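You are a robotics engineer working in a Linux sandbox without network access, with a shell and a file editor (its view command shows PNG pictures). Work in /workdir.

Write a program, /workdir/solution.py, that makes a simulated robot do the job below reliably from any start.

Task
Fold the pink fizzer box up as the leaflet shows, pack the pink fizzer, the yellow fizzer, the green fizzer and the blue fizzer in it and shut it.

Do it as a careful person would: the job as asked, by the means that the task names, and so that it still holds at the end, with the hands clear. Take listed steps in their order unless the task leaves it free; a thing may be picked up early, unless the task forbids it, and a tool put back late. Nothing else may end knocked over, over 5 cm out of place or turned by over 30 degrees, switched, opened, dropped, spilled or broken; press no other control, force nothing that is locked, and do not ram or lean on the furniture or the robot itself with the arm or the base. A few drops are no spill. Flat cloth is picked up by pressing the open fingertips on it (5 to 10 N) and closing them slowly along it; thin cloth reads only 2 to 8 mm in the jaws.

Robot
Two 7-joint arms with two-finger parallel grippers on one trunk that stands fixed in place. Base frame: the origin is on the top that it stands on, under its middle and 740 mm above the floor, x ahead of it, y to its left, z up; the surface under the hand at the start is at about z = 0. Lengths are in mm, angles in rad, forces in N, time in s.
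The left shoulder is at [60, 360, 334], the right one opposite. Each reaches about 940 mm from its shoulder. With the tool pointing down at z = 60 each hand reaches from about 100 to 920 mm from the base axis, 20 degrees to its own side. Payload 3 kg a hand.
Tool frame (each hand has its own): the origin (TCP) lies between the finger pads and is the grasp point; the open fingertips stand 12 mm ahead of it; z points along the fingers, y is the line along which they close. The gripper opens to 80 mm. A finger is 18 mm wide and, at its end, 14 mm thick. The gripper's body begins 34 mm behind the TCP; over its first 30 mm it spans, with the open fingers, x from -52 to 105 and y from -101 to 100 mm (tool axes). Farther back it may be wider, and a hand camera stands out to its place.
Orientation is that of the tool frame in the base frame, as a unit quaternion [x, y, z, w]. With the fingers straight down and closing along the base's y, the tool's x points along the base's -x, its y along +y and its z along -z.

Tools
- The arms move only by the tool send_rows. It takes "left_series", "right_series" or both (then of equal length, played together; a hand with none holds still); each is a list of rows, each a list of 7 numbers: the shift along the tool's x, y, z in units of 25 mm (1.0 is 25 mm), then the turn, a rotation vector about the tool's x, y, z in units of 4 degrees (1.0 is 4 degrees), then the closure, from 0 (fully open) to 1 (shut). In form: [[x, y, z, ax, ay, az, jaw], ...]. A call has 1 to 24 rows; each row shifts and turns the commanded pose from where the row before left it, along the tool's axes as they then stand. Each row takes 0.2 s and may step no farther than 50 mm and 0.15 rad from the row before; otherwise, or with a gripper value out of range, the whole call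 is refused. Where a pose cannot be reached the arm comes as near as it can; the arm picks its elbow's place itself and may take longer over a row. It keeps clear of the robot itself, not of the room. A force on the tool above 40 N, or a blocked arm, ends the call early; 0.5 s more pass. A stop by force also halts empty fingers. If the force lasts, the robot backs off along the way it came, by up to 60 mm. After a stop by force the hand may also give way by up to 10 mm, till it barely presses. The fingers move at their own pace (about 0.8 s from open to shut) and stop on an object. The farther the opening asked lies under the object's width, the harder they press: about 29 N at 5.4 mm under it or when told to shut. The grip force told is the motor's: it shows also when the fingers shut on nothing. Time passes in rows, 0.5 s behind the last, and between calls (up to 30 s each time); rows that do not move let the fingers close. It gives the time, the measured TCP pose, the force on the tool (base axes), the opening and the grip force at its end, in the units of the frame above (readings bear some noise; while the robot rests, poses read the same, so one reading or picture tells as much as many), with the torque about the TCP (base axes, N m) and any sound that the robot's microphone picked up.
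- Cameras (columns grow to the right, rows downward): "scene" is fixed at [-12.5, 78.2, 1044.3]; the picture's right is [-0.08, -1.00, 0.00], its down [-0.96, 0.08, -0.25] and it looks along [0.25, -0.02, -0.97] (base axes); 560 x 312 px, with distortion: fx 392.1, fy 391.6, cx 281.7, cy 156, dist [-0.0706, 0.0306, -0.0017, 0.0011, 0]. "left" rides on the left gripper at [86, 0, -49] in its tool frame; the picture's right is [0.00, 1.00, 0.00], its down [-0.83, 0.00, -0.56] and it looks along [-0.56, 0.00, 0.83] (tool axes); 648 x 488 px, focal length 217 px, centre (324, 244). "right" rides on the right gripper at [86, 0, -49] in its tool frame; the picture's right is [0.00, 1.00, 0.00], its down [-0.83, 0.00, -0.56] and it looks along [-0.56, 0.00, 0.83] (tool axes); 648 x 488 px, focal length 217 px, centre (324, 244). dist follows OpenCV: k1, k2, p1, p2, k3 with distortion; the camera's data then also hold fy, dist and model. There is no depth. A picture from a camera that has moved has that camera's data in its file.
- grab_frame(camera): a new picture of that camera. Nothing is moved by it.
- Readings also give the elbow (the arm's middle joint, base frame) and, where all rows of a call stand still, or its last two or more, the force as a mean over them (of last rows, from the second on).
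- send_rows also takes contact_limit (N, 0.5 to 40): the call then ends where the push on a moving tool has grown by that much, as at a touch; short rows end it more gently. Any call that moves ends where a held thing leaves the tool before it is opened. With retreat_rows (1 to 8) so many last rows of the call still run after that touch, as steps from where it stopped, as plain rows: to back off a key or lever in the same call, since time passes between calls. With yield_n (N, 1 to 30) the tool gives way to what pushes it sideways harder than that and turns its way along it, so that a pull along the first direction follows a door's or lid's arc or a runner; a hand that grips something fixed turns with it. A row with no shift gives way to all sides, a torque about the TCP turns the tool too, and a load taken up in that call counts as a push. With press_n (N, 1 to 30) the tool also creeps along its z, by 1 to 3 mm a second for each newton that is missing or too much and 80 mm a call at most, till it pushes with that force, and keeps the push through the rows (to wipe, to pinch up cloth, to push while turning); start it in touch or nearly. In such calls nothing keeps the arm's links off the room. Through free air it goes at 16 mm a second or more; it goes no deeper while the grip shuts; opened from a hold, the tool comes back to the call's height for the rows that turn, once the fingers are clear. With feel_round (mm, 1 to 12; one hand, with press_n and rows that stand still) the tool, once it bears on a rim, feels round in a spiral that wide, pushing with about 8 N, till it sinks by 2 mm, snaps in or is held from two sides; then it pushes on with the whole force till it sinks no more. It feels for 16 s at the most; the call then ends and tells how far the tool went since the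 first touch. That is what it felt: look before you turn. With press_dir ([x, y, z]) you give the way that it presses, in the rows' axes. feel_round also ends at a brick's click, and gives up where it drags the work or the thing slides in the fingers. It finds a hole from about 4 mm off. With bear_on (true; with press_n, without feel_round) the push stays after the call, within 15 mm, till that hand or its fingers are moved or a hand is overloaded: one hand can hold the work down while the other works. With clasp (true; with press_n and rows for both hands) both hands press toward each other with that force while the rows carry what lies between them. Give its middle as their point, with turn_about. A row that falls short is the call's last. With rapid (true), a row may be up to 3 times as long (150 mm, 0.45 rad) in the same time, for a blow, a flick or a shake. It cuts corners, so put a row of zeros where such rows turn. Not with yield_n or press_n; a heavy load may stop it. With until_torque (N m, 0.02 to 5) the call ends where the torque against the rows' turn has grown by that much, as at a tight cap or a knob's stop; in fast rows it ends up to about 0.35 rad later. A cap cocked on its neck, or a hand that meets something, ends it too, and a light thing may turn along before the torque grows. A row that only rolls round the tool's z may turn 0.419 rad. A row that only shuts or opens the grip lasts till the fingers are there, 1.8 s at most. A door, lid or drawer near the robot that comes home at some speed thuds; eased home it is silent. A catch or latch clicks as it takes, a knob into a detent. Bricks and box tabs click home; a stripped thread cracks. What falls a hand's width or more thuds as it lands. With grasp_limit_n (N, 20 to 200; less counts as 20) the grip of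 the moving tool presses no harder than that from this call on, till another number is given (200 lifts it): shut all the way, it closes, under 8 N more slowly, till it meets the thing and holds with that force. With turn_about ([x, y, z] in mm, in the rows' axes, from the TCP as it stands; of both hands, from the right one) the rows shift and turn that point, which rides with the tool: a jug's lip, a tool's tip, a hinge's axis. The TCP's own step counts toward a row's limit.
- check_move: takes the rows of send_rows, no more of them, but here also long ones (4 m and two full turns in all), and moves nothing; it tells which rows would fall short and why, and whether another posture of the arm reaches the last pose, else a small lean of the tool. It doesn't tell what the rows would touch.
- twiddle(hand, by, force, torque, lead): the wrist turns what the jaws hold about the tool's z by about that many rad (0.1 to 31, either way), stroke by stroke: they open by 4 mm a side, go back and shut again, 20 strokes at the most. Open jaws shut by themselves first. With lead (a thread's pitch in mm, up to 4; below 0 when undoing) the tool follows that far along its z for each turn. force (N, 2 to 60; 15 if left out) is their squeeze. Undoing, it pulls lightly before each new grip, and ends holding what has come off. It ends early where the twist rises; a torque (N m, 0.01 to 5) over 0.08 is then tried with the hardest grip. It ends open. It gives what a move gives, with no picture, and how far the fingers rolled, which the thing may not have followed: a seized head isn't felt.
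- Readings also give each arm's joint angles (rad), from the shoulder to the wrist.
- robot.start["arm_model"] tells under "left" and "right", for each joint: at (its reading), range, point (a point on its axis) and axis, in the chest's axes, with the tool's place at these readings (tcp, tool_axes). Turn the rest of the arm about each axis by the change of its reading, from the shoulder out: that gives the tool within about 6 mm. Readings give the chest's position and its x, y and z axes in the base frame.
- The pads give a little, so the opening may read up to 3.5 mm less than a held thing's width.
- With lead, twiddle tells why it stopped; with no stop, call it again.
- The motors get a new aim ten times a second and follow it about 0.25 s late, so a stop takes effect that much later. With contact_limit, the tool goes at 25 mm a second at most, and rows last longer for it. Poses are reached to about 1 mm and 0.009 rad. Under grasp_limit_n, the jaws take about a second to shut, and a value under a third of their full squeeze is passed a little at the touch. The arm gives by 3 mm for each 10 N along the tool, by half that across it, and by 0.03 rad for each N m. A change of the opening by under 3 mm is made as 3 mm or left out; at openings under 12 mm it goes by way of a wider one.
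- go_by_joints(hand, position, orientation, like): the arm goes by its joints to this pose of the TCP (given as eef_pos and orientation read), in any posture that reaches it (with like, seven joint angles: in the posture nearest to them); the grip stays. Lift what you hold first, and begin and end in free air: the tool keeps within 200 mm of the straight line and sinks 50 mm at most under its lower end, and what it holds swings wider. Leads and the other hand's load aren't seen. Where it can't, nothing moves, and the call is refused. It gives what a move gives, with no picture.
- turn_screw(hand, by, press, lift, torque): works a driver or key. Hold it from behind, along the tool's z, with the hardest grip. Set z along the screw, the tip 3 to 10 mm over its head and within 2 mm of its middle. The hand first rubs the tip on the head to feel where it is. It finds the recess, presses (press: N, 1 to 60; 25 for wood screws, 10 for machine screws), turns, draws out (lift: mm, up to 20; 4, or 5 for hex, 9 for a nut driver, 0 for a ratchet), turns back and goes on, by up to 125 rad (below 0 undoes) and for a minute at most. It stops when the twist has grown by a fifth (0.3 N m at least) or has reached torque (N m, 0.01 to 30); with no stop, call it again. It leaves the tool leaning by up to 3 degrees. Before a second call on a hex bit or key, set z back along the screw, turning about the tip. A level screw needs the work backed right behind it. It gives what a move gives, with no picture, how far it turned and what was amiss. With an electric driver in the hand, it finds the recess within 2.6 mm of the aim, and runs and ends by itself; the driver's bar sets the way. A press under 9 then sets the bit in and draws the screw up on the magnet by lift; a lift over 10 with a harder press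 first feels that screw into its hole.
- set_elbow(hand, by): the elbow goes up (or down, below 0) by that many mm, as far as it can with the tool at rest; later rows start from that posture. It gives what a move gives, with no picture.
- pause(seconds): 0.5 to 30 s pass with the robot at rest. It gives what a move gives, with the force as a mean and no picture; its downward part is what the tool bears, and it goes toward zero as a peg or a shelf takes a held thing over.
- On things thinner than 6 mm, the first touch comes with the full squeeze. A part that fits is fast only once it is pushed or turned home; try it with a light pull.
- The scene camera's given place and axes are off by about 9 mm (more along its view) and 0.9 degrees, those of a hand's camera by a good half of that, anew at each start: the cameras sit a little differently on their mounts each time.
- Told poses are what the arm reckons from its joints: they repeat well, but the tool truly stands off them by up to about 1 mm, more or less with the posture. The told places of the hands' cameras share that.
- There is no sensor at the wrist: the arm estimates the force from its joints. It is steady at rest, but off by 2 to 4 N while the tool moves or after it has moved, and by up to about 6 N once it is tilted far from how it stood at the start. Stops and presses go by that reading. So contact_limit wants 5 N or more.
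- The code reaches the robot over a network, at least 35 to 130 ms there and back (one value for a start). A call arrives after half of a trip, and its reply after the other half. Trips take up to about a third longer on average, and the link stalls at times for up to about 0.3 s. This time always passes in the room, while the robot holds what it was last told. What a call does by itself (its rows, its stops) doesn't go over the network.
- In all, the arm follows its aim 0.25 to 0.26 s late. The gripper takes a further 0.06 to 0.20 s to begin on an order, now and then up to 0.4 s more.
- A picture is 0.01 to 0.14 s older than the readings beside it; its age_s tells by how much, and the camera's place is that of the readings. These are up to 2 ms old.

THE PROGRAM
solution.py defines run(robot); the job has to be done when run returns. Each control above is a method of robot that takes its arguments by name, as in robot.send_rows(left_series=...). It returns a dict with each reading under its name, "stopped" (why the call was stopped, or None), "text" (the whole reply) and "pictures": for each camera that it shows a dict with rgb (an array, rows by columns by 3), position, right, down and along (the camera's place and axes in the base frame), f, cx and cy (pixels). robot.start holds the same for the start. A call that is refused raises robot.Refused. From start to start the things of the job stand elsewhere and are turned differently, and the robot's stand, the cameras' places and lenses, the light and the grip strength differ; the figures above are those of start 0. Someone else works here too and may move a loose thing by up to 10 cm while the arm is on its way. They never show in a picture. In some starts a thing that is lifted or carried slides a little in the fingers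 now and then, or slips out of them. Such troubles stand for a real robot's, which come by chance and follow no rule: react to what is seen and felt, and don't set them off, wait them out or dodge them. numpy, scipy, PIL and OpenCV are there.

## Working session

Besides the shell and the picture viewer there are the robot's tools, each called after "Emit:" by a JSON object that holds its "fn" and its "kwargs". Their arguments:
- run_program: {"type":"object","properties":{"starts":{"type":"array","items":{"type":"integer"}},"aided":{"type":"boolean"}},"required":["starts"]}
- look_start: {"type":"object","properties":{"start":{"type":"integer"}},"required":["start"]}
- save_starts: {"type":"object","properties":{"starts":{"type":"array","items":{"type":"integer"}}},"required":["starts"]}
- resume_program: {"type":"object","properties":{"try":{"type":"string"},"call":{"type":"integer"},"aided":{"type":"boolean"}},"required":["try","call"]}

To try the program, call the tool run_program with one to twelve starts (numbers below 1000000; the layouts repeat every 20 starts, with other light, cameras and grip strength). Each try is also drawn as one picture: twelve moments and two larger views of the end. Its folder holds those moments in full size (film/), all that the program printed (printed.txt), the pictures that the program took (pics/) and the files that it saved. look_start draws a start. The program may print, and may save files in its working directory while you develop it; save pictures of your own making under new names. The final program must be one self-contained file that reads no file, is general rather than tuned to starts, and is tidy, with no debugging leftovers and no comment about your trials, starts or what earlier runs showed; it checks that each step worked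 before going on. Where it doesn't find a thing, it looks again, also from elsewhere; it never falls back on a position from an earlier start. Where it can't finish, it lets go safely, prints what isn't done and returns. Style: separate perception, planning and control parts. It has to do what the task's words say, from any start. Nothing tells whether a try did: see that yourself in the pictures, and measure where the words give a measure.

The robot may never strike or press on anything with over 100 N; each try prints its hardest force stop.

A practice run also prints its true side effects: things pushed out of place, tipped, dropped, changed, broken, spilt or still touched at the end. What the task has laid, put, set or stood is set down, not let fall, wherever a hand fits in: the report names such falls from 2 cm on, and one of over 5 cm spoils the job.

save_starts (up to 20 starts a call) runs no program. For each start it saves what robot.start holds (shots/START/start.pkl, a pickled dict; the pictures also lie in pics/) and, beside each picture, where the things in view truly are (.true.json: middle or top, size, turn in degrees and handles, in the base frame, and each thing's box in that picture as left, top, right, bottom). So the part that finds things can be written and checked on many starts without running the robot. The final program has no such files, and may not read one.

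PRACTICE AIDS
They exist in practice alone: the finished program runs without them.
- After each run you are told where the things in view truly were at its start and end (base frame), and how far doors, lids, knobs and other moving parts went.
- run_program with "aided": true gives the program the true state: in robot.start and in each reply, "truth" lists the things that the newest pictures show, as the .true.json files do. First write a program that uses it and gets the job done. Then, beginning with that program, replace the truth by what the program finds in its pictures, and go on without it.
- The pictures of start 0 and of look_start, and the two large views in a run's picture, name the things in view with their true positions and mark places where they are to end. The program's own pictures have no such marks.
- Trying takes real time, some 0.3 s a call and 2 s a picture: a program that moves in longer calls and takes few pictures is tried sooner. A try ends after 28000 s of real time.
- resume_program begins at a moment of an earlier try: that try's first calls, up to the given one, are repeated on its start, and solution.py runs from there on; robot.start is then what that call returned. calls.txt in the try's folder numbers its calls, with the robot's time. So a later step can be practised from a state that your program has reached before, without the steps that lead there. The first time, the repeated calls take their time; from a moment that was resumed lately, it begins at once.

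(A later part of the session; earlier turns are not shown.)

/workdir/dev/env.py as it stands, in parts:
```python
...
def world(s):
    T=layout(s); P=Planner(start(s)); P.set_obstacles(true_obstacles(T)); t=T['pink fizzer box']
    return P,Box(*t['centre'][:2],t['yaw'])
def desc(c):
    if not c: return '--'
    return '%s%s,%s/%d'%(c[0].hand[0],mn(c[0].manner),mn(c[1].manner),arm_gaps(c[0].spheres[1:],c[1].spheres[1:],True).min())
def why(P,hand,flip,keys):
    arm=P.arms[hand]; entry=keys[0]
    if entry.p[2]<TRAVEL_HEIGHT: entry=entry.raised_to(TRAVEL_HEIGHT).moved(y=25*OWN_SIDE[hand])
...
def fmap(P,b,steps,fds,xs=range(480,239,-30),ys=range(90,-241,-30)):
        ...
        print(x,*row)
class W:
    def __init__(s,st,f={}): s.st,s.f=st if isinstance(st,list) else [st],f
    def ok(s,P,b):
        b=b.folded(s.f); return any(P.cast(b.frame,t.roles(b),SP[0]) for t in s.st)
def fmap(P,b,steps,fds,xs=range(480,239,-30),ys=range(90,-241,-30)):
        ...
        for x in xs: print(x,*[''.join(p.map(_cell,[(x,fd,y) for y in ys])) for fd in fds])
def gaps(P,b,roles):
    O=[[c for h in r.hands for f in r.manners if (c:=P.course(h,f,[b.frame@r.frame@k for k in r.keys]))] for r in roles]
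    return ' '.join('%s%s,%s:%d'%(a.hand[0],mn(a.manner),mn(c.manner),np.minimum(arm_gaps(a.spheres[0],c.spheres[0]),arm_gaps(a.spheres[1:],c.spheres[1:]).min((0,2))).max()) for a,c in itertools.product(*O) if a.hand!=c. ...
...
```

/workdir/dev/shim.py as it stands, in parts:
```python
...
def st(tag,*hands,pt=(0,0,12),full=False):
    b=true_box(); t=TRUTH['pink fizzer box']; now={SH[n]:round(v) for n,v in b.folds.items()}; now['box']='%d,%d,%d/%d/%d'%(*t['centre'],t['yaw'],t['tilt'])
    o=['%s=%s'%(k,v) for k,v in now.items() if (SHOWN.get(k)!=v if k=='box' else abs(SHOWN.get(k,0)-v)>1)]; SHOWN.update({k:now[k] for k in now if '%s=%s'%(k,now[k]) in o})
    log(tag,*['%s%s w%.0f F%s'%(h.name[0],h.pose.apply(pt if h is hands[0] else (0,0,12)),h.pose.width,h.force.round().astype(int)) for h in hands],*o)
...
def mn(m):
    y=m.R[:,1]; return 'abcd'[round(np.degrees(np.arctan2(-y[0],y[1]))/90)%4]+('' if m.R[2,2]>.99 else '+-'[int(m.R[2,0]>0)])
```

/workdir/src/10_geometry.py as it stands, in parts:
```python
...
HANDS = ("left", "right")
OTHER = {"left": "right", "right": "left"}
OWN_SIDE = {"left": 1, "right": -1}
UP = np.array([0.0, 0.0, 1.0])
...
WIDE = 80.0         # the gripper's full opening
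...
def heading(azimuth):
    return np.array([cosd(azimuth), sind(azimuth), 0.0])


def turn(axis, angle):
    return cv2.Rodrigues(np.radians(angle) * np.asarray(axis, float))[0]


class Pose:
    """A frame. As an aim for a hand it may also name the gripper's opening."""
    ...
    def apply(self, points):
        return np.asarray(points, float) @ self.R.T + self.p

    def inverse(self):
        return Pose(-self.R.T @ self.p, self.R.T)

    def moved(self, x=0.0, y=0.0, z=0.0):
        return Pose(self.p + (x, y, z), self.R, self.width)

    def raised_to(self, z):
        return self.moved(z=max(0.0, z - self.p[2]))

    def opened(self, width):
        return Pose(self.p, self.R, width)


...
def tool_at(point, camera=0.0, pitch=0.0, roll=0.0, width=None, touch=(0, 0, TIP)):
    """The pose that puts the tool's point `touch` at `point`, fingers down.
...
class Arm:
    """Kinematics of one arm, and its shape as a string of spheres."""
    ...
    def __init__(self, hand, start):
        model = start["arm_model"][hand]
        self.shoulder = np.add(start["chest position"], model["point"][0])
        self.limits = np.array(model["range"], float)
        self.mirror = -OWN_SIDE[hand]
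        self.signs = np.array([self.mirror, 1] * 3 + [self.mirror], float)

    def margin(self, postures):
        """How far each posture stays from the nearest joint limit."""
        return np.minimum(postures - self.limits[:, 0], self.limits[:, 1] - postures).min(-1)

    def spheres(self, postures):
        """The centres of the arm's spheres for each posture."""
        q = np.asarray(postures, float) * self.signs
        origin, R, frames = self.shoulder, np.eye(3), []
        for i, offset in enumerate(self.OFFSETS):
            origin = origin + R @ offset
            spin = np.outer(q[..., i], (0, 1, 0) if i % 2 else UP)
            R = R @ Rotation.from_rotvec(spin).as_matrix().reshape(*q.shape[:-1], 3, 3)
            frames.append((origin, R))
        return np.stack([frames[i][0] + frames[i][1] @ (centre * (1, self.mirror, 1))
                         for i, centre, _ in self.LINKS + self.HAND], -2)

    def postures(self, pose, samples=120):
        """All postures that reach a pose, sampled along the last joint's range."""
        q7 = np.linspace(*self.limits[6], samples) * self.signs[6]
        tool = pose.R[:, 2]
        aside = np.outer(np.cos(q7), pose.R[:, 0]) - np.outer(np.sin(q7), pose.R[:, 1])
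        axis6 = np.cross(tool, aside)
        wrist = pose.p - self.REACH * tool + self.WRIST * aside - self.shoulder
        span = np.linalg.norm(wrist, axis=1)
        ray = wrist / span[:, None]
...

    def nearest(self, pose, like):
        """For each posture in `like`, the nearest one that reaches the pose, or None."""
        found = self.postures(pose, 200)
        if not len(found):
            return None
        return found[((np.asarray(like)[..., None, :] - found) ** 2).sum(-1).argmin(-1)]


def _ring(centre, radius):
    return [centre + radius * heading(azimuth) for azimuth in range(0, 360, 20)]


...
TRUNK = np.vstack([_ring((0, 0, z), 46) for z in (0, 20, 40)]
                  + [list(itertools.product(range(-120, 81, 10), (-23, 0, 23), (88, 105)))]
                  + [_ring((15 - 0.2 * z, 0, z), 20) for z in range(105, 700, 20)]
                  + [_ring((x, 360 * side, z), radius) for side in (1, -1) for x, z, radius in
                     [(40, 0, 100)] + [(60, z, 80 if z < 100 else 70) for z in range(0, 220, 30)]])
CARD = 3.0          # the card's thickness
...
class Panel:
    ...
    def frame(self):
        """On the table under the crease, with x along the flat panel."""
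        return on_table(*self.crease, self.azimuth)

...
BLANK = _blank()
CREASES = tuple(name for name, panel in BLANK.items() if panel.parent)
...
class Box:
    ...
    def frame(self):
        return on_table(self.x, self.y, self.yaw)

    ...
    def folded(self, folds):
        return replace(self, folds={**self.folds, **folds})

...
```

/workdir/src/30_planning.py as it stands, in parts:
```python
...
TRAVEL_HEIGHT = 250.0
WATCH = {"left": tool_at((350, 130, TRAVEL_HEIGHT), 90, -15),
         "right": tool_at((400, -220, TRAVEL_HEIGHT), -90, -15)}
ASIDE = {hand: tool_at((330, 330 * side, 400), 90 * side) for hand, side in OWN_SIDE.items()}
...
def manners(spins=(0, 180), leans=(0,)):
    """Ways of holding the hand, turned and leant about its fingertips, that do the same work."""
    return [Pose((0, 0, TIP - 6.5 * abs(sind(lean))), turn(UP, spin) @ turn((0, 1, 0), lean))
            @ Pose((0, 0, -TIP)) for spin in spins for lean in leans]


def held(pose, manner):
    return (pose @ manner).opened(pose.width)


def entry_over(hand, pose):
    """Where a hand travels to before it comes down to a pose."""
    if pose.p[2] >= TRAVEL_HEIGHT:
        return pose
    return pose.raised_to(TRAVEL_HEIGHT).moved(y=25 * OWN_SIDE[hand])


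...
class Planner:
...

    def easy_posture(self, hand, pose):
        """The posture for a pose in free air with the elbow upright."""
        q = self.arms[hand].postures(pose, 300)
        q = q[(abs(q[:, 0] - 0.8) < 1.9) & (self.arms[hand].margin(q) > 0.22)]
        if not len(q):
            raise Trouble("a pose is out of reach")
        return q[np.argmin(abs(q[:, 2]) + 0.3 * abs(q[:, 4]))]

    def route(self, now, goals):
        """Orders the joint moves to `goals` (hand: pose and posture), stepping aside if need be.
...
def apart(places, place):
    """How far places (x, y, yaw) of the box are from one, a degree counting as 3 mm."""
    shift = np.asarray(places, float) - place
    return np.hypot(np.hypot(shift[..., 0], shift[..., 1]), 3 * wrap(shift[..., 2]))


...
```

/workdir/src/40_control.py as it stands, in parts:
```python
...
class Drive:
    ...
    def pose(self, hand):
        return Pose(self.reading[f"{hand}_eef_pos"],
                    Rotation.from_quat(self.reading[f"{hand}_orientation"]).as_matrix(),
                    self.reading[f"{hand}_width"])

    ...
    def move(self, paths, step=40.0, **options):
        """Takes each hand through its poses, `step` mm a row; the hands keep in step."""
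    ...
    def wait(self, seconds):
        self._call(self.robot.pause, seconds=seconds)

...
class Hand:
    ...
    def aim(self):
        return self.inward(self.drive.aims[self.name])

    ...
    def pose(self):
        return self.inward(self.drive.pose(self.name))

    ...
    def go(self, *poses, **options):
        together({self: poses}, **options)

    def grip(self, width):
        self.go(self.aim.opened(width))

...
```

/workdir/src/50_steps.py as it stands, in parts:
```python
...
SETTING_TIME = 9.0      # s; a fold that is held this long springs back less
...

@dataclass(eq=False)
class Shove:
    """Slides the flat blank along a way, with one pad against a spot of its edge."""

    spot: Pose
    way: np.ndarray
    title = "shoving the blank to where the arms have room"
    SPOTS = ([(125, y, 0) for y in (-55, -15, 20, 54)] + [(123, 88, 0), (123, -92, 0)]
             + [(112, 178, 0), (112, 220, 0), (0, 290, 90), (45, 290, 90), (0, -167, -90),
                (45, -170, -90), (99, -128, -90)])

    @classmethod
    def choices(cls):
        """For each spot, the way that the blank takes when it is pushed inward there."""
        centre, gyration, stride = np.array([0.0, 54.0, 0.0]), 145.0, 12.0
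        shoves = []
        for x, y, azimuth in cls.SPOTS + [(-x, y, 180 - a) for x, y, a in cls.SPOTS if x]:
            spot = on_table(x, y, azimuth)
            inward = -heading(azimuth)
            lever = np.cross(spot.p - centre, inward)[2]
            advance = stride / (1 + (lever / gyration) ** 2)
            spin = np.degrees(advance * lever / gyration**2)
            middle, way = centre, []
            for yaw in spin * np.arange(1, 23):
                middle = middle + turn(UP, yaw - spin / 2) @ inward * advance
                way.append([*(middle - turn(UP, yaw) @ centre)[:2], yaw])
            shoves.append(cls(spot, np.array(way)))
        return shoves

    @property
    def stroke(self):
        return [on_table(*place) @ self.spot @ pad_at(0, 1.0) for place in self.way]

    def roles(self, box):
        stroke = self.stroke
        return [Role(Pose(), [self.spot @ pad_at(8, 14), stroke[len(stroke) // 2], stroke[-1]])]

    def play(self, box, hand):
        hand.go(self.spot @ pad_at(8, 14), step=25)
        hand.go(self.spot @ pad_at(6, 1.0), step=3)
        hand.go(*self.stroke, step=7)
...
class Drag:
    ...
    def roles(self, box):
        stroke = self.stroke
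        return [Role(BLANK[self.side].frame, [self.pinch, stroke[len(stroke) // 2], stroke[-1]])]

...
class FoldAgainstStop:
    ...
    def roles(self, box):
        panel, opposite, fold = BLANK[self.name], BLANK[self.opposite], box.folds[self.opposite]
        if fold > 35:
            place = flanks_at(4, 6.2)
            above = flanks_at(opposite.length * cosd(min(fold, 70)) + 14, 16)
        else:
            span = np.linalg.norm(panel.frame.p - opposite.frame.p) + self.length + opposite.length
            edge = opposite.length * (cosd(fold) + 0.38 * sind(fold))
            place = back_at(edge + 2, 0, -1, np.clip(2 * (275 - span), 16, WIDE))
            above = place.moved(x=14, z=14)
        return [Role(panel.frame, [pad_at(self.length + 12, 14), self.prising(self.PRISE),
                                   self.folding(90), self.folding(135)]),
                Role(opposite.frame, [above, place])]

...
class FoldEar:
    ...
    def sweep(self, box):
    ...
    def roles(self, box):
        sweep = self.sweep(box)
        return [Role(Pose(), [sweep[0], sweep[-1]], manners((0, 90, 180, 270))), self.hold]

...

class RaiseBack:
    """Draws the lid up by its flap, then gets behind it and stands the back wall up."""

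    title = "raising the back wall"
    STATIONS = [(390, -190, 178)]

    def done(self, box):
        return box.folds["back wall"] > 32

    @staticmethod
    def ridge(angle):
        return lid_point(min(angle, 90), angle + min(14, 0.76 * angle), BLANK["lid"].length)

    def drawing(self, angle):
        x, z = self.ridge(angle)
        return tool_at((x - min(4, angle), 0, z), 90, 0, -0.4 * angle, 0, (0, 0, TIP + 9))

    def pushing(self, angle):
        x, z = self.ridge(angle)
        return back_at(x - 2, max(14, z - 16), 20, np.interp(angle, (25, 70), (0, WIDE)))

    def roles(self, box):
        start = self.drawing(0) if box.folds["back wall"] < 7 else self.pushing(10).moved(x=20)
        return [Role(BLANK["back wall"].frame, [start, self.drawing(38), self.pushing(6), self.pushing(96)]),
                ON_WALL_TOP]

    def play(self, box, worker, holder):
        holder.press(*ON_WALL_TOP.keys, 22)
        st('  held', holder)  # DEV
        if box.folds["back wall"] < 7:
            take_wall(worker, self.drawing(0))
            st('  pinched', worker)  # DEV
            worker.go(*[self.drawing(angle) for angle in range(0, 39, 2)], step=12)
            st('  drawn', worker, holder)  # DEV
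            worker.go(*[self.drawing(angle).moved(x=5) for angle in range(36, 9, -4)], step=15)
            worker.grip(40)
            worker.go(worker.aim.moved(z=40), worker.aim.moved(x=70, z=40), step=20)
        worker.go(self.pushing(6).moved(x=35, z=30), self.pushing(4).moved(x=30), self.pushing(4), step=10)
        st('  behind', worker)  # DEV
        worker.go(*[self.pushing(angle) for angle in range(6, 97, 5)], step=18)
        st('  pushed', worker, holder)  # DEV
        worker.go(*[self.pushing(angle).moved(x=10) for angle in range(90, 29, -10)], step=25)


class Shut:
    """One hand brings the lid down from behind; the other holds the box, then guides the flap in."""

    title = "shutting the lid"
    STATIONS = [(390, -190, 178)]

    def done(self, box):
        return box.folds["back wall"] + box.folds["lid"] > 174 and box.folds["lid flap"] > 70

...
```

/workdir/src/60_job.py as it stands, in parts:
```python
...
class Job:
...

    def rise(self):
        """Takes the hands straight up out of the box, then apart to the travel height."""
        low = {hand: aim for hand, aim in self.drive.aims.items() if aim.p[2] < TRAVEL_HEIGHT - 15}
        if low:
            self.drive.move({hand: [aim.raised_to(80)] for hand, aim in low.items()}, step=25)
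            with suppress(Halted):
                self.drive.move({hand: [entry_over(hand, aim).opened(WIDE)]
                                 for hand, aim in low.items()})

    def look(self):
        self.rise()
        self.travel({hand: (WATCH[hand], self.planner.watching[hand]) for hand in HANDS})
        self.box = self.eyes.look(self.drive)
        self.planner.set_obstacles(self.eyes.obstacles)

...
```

```bash
cd /workdir && python3 - <<'E'
s=open('src/10_geometry.py').read()
a=s.index('    def spheres(self, postures):'); b=s.index('    def postures(self, pose, samples=120):')
s=s[:a]+'''    def frames(self, postures):
        """The origin and the axes of each link; the last origin is the TCP."""
        q = np.asarray(postures, float) * self.signs
        cos, sin = np.cos(q)[..., None], np.sin(q)[..., None]
        origin, R, frames = self.shoulder, np.zeros((*q.shape[:-1], 3, 3)) + np.eye(3), []
        for i, offset in enumerate(self.OFFSETS):
            origin, c, s = origin + R @ offset, cos[..., i, :], sin[..., i, :]
            x, y, z = np.moveaxis(R, -1, 0)
            R = np.stack((c * x - s * z, y, s * x + c * z) if i % 2 else
                         (c * x + s * y, c * y - s * x, z), -1)
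            frames.append((origin, R))
        return frames

    def spheres(self, postures):
        """The centres of the arm's spheres for each posture."""
        return np.concatenate([origin[..., None, :] + beads @ np.swapaxes(R, -1, -2)
                               for beads, (origin, R) in zip(self.beads, self.frames(postures))], -2)

    def follow(self, postures, shift, spin=np.zeros(3)):
        """The postures after the tool has shifted and turned, with the least joint motion."""
        count = 2 + int(max(np.abs(shift).max() / 50, np.abs(spin).max() / 0.25))
        frames = self.frames(postures)
        start, start_R = frames[-1]
        for part in np.r_[1:count + 1, count] / count:
            origins = np.stack([origin for origin, _ in frames], -2)
            axes = np.stack([R[..., 2 - i % 2] for i, (_, R) in enumerate(frames)], -2)
            tcp, R = frames[-1]
            jacobian = np.concatenate([np.cross(axes, tcp[:, None] - origins) / 1000, axes], -1)
            goal_R = Rotation.from_rotvec(part * spin).as_matrix() @ start_R
            error = np.c_[(start + part * shift - tcp) / 1000, np.cross(R, goal_R, axis=1).sum(2) / 2]
            weights = np.linalg.solve(np.swapaxes(jacobian, 1, 2) @ jacobian + 1e-4 * np.eye(6),
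                                      error[..., None])
            postures = postures + (jacobian @ weights)[..., 0] * self.signs
            frames = self.frames(postures)
        return postures

'''+s[b:]
a=s.index('    def nearest(self, pose, like):'); b=s.index('def _ring')
s=s[:a].rstrip()+'\n\n\n'+s[b:]
s=s.replace("""[self.mirror], float)
""","""[self.mirror], float)
        self.beads = [np.reshape([centre for i, centre, _ in self.LINKS + self.HAND if i == link], (-1, 3))
                      * (1, self.mirror, 1) for link in range(7)]
""",1)
open('src/10_geometry.py','w').write(s)

s=open('src/30_planning.py').read()
a=s.index('@dataclass\nclass Role'); b=s.index('    def easy_posture')
s=s[:a]+'''@dataclass
class Role:
    """One hand's part in a step: its key poses, in a frame that is fixed to the box."""

    frame: Pose
    keys: list
    manners: list = field(default_factory=manners)
    hand_gap: float = 10.0      # how near this hand may come to the other hand


@dataclass
class Course:
    """One way for one arm to play a role."""

    hand: str
    manner: Pose
    entry: Pose
    posture: np.ndarray     # at the entry
    spheres: np.ndarray     # by pose: the entry, halfway down, then the role's keys
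    merit: float


def goals_of(cast):
    return {course.hand: (course.entry, course.posture) for course in cast}


def arm_gaps(first, second, hand_gap=np.inf):
    """The least gap between two arms for each pair of their sphere sets.

    The two hands themselves don't count as long as they stay `hand_gap` apart.
    """
    a, b = first.reshape(-1, 3), second.reshape(-1, 3)
    squares = (a * a).sum(1)[:, None] + (b * b).sum(1) - 2 * a @ b.T
    count, links = len(Arm.RADII), len(Arm.LINKS)
    gaps = np.sqrt(np.abs(squares)).reshape(-1, count, len(b) // count, count)
    gaps -= (Arm.RADII[:, None] + Arm.RADII)[:, None]
    hands = gaps[:, links:, :, links:]
    hands[hands > hand_gap] = np.inf
    return gaps.min(1).min(-1).reshape(first.shape[:-2] + second.shape[:-2])


class Planner:
    def __init__(self, start):
        self.arms = {hand: Arm(hand, start) for hand in HANDS}
        self.watching = {hand: self.easy_posture(hand, WATCH[hand]) for hand in HANDS}
        self.aside = {hand: self.easy_posture(hand, ASIDE[hand]) for hand in HANDS}
        self.set_obstacles(np.zeros((0, 3)))

    def set_obstacles(self, points):
        """Takes the surface points of all that must not be touched; adds the trunk."""
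        self.obstacles = cKDTree(np.vstack([points, TRUNK]))
        self.idle = {hand: [course for pose in (WATCH, ASIDE)
                            for course in self.courses(hand, [pose[hand]], [Pose()])] for hand in HANDS}

    def clearance(self, spheres):
        distance = self.obstacles.query(spheres, distance_upper_bound=120)[0]
        return (distance - Arm.RADII).min(-1)

    def courses(self, hand, keys, choices, spare=0):
        """The best ways for an arm to go through these poses, in any of these manners."""
        arm, entry = self.arms[hand], entry_over(hand, keys[0])
        starts = []
        for manner in choices:
            q = arm.postures(held(entry, manner), 90)
            q = q[(abs(q[:, 0] - 0.8) < 1.7) & (abs(q[:, 2]) < 1.3) & (abs(q[:, 4]) < 1.75)
                  & (arm.margin(q) > 0.22 + 0.02 * spare)]
            starts += [(manner, posture) for posture in q[::1 + len(q) // 8]]
        if not starts:
            return []
        poses = [entry, Pose((entry.p + keys[0].p) / 2, entry.R)] + keys
        offsets = np.array([manner.p for manner, _ in starts])
        track = [np.array([posture for _, posture in starts])]
        for a, b in zip(poses, poses[1:]):
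            track.append(arm.follow(track[-1], b.apply(offsets) - a.apply(offsets),
                                    Rotation.from_matrix(b.R @ a.R.T).as_rotvec()))
        track = np.array(track)
        spheres = arm.spheres(track).astype(np.float32)
        margin, room = arm.margin(track).min(0), self.clearance(spheres).min(0)
        good = ((margin > 0.12 + 0.04 * spare) & (room > 8 + 6 * spare)
                & (abs(np.diff(track, axis=0)).max((0, 2)) < 1.6)
                & (spheres[:, :, :len(Arm.LINKS), 2].min((0, 2)) > 130))
        merit = (100 * np.minimum(margin, 0.4) + 0.6 * np.minimum(room, 40)
                 - 8 * abs(track[..., [2, 4]]).max(0).sum(1))
        return [Course(hand, manner, held(entry, manner), posture, spheres[:, i], merit[i])
                for i, (manner, posture) in enumerate(starts) if good[i]]

    def cast(self, frame, roles, spare=0):
        """Gives each role a hand and a posture. Returns the two hands' courses, or None.

        The higher `spare`, the more room has to be left to spare.
        """
        casts, hand_gap = [], min(role.hand_gap for role in roles)
        keys = [[frame @ role.frame @ key for key in role.keys] for role in roles]
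        for hand in HANDS:
            if len(roles) > 1 and (keys[0][0].p[1] - keys[1][0].p[1]) * OWN_SIDE[hand] < -140:
                continue
            firsts = self.courses(hand, keys[0], roles[0].manners, spare)
            seconds = firsts and (self.idle[OTHER[hand]] if len(roles) == 1 else
                                  self.courses(OTHER[hand], keys[1], roles[1].manners, spare))
            if not seconds:
                continue
            a, b = (np.array([course.spheres for course in courses]) for courses in (firsts, seconds))
            gaps = np.min([arm_gaps(a[:, i], b[:, i], hand_gap) for i in (0, 1, 2, -1)], 0)
            merit = np.add.outer(*([course.merit for course in courses] for courses in (firsts, seconds)))
            hope = np.where(gaps < 12 + 8 * spare, -np.inf, merit + np.minimum(gaps, 70))
            for index in np.argsort(-hope, None)[:min(12, np.isfinite(hope).sum())]:
                i, j = np.unravel_index(index, hope.shape)
                gap = min(gaps[i, j], arm_gaps(a[i, 2:], b[j, 2:], hand_gap).min())
                if gap >= 12 + 8 * spare:
                    casts.append((merit[i, j] + min(gap, 70), (firsts[i], seconds[j])))
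        for _, cast in sorted(casts, key=lambda entry: -entry[0])[:4]:
            if self.route(self.watching, goals_of(cast))[1] > 3:
                return cast
        return None

    def way_up(self, now, rises):
        """The shifts by which the hands best rise by so much, away from all that is near."""
        sideways = np.array([0 * UP] + [length * heading(azimuth) for length in (35, 80)
                                        for azimuth in range(0, 360, 45)])
        shifts = {hand: sideways * (rises[hand] > 0) + rises[hand] * UP for hand in HANDS}
        postures = {hand: np.tile(now[hand], (len(sideways), 1)) for hand in HANDS}
        merit = -0.1 * np.add.outer(*[np.linalg.norm(sideways, axis=1)] * 2)
        for _ in range(4):
            spheres, room = [], []
            for hand, arm in self.arms.items():
                postures[hand] = arm.follow(postures[hand], shifts[hand] / 4)
                spheres.append(arm.spheres(postures[hand]))
                room.append(np.minimum(self.clearance(spheres[-1]), 200 * arm.margin(postures[hand])))
            least = np.minimum(arm_gaps(*spheres), np.minimum.outer(*room))
            merit -= 0.1 * np.maximum(0, 35 - least) ** 2
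        best = np.unravel_index(merit.argmax(), merit.shape)
        return {hand: shifts[hand][i] for hand, i in zip(HANDS, best)}

'''+s[b:]
open('src/30_planning.py','w').write(s)

s=open('src/60_job.py').read()
a=s.index('    def rise(self):'); b=s.index('    def look(self):')
s=s[:a]+'''    def rise(self):
        """Takes the hands straight up out of the box, then apart to the travel height."""
        aims = self.drive.aims
        if min(aim.p[2] for aim in aims.values()) < 70:
            with suppress(Halted):
                self.drive.move({hand: [aims[hand].raised_to(75)] for hand in HANDS}, step=25)
        rises = {hand: max(0, TRAVEL_HEIGHT - aims[hand].p[2]) for hand in HANDS}
        if max(rises.values()) > 15:
            shifts = self.planner.way_up(self.drive.postures(), rises)
            with suppress(Halted):
                self.drive.move({hand: [aims[hand].moved(*shifts[hand]).opened(WIDE)] for hand in HANDS},
                                step=30)

'''+s[b:]
open('src/60_job.py','w').write(s)
s=open('src/50_steps.py').read()
s=s.replace("Role(opposite.frame, [above, place])]","Role(opposite.frame, [above, place], hand_gap=-7)]")
s=s.replace("[Role(Pose(), [sweep[0], sweep[-1]], manners","[Role(Pose(), sweep[::7], manners")
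open('src/50_steps.py','w').write(s)
s=open('dev/env.py').read()
a=s.index('def desc(c):'); b=s.index('class W:'); c=s.index('def gaps(P,b,roles)')
s=s[:a]+s[b:c]+'''def desc(c):
    return '--' if not c else '%s%s,%s/%d'%(c[0].hand[0],mn(c[0].manner),mn(c[1].manner),arm_gaps(c[0].spheres[2:],c[1].spheres[2:]).min())
def explain(P,b,roles): return [[len(P.courses(h,[b.frame@r.frame@k for k in r.keys],r.manners)) for h in HANDS] for r in roles]
SP=[2]
'''
open('dev/env.py','w').write(s)
E
cat > dev/t.py <<'E'
exec(open('/workdir/dev/env.py').read())
P,b=world(13)
b=b.folded({n:(73 if 'back ear' in n else 90) for n in CREASES if 'side' in n or 'ear' in n or n in('front wall','wall top','inner wall')})
F=FoldAgainstStop; L,R='left lid wing','right lid wing'
SP[0]=1
fmap(P,b,[W(F(L,R)),W(F(R,L)),W(F(L,R),{R:78}),W(F(R,L),{L:78})],[40,55,70,85,100],range(420,209,-30))
E
time python3 dev/t.py
```

```text
420 ...aa2aaaaaa ....efddb322 ....55554000 ............ ............
390 ..200000.... ...eaaaaa200 eeffd5500000 315755000..0 02000.......
360 0000000..... 000aa0a..... aef5bd100000 551771000000 911100......
330 000000...... 000200...... 0aeeaaa..... 755772000000 115500000000
300 ...00....... 00000....... 0aaaaa...... 4af732000000 115400000000
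270 ...0........ .000........ 0aa2........ aaab20...... 715220000000
240 ............ ..0......... 0000........ aaaa0....... 013000000000
210 ............ ............ .00......... 00aa........ aa300.......
real	0m13.690s
user	0m24.917s
sys	0m0.124s
```

```bash
cd /workdir && sh dev/rs f1 071 302
```

```text
(no output)
```

Emit:
{"fn": "resume_program", "kwargs": {"try": "071_start13", "call": 302, "aided": true}}

```text
start 13: the program ran to its end; ended at 751 s after 84 calls; force stops 1, the hardest at 40 N; side effects: none; picture: runs/076_start13/film.png
truly, at the start (base frame, mm): pink fizzer box middle [327.0, -59.0, 2.0], turned 171.0 degrees; pink fizzer middle [332.0, 333.0, 13.0], turned 94.0 degrees; pink fizzer box inside top [327.0, -61.0, 3.0], turned 171.0 degrees; yellow fizzer middle [327.0, 409.0, 13.0], turned 94.0 degrees; green fizzer middle [256.0, 328.0, 13.0], turned 94.0 degrees; blue fizzer middle [251.0, 404.0, 13.0], turned 94.0 degrees; fizzer box leaflet middle [599.0, 249.0, 133.0], turned -88.0 degrees; pink fizzer box left front ear middle [443.0, 22.0, 2.0], turned to -0.0 degrees (shut 90.0, open 0.0); pink fizzer box left side middle [429.0, -75.0, 2.0], turned to 0.0 degrees (shut 90.0, open 0.0); pink fizzer box inner wall middle [349.0, 84.0, 2.0], turned to 0.0 degrees (shut 90.0, open 0.0); pink fizzer box wall top middle [345.0, 60.0, 2.0], turned to -0.0 degrees (shut 90.0, open 0.0); pink fizzer box front wall middle [341.0, 35.0, 2.0], turned to -0.0 degrees (shut 90.0, open 0.0); fizzer tray middle [292.0, 368.0, 6.0], turned 94.0 degrees; pink fizzer box left back ear middle [414.0, -169.0, 2.0], turned to 0.0 degrees (shut 90.0, open 0.0); pink fizzer box right front ear middle [240.0, 53.0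, 2.0], turned to -0.0 degrees (shut 90.0, open 0.0); pink fizzer box back wall middle [312.0, -154.0, 2.0], turned to -0.0 degrees (shut 90.0, open 0.0)
truly, at the end (base frame, mm): pink fizzer box middle [370.0, -21.0, 2.0], turned -177.0 degrees; pink fizzer middle [332.0, 333.0, 13.0], turned 94.0 degrees; pink fizzer box inside top [370.0, -22.0, 4.0], turned -177.0 degrees; green fizzer middle [256.0, 328.0, 13.0], turned 94.0 degrees; pink fizzer box lid flap middle [382.0, -251.0, 84.0], turned to 85.4 degrees (shut 90.0, open 0.0); pink fizzer box left lid wing middle [459.0, -188.0, 50.0], turned to 79.8 degrees (shut 90.0, open 0.0); pink fizzer box lid middle [379.0, -198.0, 35.0], turned to 30.3 degrees (shut 90.0, open 0.0); pink fizzer box wall top middle [366.0, 51.0, 45.0], turned to 86.4 degrees (shut 90.0, open 0.0); pink fizzer box right lid wing middle [299.0, -197.0, 50.0], turned to 77.6 degrees (shut 90.0, open 0.0); pink fizzer box front wall middle [366.0, 54.0, 23.0], turned to 89.3 degrees (shut 90.0, open 0.0); pink fizzer box inner wall middle [366.0, 47.0, 24.0], turned to 92.7 degrees (shut 90.0, open 0.0); pink fizzer box left back ear middle [432.0, -95.0, 24.0], turned to 74.2 degrees (shut 90.0, open 0.0); pink fizzer box right back ear middle [315.0, -101.0, 24.0], turned to 72.7 degrees (shut 90.0, open 0.0); pink fizzer box back wall middle [375.0, -116.0, 2.0], turned to -1.8 degrees (shut 90.0, open 0.0); pink fizzer box right side middle [288.0, -25.0, 24.0], turned to 89.0 degrees (shut 90.0, open 0.0); pink fizzer box left side middle [452.0, -16.0, 24.0], turned to 89.2 degrees (shut 90.0, open 0.0)
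truly, parts that move: pink fizzer box left front ear turns from 90 (shut) to 0 (open) degrees: -0 at the start, -0 to -0 on the way, -0 at the end; pink fizzer box left side turns from 90 (shut) to 0 (open) degrees: 0 at the start, 0 to 89.8 on the way, 89.2 at the end; pink fizzer box inner wall turns from 90 (shut) to 0 (open) degrees: 0 at the start, 0 to 93.5 on the way, 92.7 at the end; pink fizzer box wall top turns from 90 (shut) to 0 (open) degrees: -0 at the start, -0 to 86.4 on the way, 86.4 at the end; pink fizzer box front wall turns from 90 (shut) to 0 (open) degrees: -0 at the start, -0 to 90.7 on the way, 89.3 at the end; pink fizzer box left back ear turns from 90 (shut) to 0 (open) degrees: 0 at the start, 0 to 74.2 on the way, 74.2 at the end; pink fizzer box right front ear turns from 90 (shut) to 0 (open) degrees: -0 at the start, -0 to -0 on the way, -0 at the end; pink fizzer box back wall turns from 90 (shut) to 0 (open) degrees: -0 at the start, -1.8 to 12.7 on the way, -1.8 at the end
```

```bash
cd /workdir && sh dev/lg
```

```text
look t=564 n=2 fw=89 wt=86 iw=94 Rs=89 RFe=90 RBe=72 Rw=78 Ls=90 LFe=90 LBe=74 box=325,-23,2/175/0
== folding the left lid wing up 0.0s 
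   cast rc la
   gap 53 l m0.72 room 38 r m0.22 room inf
  push -29 -2.0 r[16.4  0.1  1.6] w75 F[27 -1  1] Rw=93 Lw=2 box=309,-23,3/175/1
  up r[ 7.8  0.1 23.7] w74 F[18 -1  9] Lw=43
   HALT n=13 stopped in row 4 (left hand): the force on the tool passed its limit at 40 N (the readings
  fold r[-23.3   1.5  22.7] w40 F[ 3 -1  2] l[14.7  0.7  2. ] w60 F[ 4 -2  4] Rw=84 Lw=135 box=316,-20,2/177/0
look t=623 n=25 Rw=78 Lw=80 box=320,-21,2/175/0
   slide 8 2 to [368.1 -25.2 183. ] in 1 tested 5 True
== dragging the box to where the arms have room 4.9s [-48.3   0.    8. ]
   cast rc
   gap 307 l m0.40 room inf r m0.51 room inf
  dragged r[ 51.1 -12.7  15.7] w3 F[0 2 0] box=369,-24,2/-177/0
look t=646 n=40
== folding the lid flap up 0.0s 
   cast ra lc
   gap 180 l m0.28 room 88 r m0.24 room inf
  push -21 2.0 r[22.7  1.6  1.4] w75 F[26  0  3] box=369,-14,2/-177/0
  up r[14.2  1.3 24. ] w74 F[18  0 10] fl=42 box=369,-13,2/-177/0
  prised r[37.4 -0.1 32.6] w72 F[-3  1 -1] fl=17 box=369,-22,2/-177/0
  fold r[-25.1   0.5  20.4] w40 F[ 3 -2  1] l[13.3 -0.4  2.2] w60 F[5 2 5] fl=144 box=369,-21,2/-177/0
look t=704 n=62 fl=85
== raising the back wall 0.0s 
   cast rc la
   gap 206 l m0.43 room 84 r m0.24 room inf
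  held l[-8.7  0.5 51.5] w80 F[ 2  6 22]
  pinched r[181.1   0.6   8.5] w3 F[ 0 -2  1] fl=90
  drawn r[113.1  -0.3 144.3] w3 F[ 2  1 -2] l[-6.7 -0.2 51.1] w80 F[ 7  4 22] fw=91 bw=13 lid=42 fl=47 box=369,-21,5/-177/3
  behind r[190.5  -0.    8.8] w0 F[ 0 -2  1] bw=-1 lid=11 fl=82 box=370,-22,2/-177/0
  pushed r[  2.5  -0.  140.1] w80 F[ 0 -3 -1] l[-8.8 -1.  51.4] w80 F[ 2  4 22] fw=89 bw=7 lid=85 fl=85
look t=750 n=84 bw=-2 lid=30 box=370,-21,2/-177/0
```

```bash
cd /workdir && python3 - <<'E'
s=open('src/50_steps.py').read()
a,b=s.index('class RaiseBack'),s.index('class Shut')
s=s[:a]+'''class RaiseBack:
    """Tips the empty box over its back crease by its front wall: the table folds the back wall.

    Pushing on the lid would only fold the lid's own crease, which is much softer.
    """

    title = "folding the back wall up"
    STATIONS = [(390, 0, 178)]

    def done(self, box):
        return box.folds["back wall"] > 32

    @staticmethod
    def tipping(angle, width=0.0):
        crease = Pose((-148, 0, CARD / 2))
        tipped = crease @ Pose(R=turn((0, 1, 0), -angle)) @ crease.inverse()
        return (tipped @ tool_at((-3.5, 0, 10), 90, width=width)).moved(z=-min(2.5, angle / 8))

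    def roles(self, box):
        return [Role(BLANK["front wall"].frame, [self.tipping(angle) for angle in (0, 30, 60, 91)])]

    def play(self, box, hand):
        hand.go(self.tipping(0, 36), step=20)
        hand.grip(0)
        st('  pinched', hand)  # DEV
        for part in np.array_split(np.arange(7, 92, 7), 4):  # DEV
            hand.go(*[self.tipping(angle) for angle in part], step=12)
            st('  tip%d' % part[-1], hand)  # DEV
        hand.drive.wait(SETTING_TIME)
        st('  set', hand)  # DEV
        hand.go(*[self.tipping(angle) for angle in range(84, -1, -7)], step=20)
        hand.grip(36)


'''+s[b:]
open('src/50_steps.py','w').write(s)
s=open('src/30_planning.py').read()
s=s.replace("(spheres[:, :, :len(Arm.LINKS), 2].min((0, 2)) > 130))","((spheres[..., 2] - Arm.RADII)[..., :len(Arm.LINKS)].min((0, 2)) > 55))")
open('src/30_planning.py','w').write(s)
E
cat > dev/t.py <<'E'
exec(open('/workdir/dev/env.py').read())
P,b=world(13)
b=b.folded({n:(73 if 'back ear' in n else 90) for n in CREASES if n not in('back wall','lid')})
SP[0]=1
fmap(P,b,[W(RaiseBack())],[40,55,70,85,100,115,130],range(420,209,-30))
E
python3 dev/t.py; sh dev/rs f1 076 364
```

```text
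420 ...000000000 ....00000000 ....11111111 .....111111. ............ ...11....... ....1.......
390 ..00000000.. ...110000000 111110000000 111111111111 11111....... ..111....... ...11.......
360 111100000... 111100000... 111100000000 111111111000 111111111110 111111...... .11111......
330 10110000.... 1110000..... 111000000000 111101000000 111111111100 101111...... 1111111.....
300 .011000..... 010000...... 0010000....0 101000001000 111111100000 111111110000 11111111....
270 ..0100...... 00000....... 000000...... 000000000010 111110011001 111111110000 0111111000..
240 ...11....... 00000....... 00000....... 000000...... 111001001000 011111100101 111111011100
210 ............ ..00........ 0000........ 0000........ 0000001000.. 110001011100 100000000000
```

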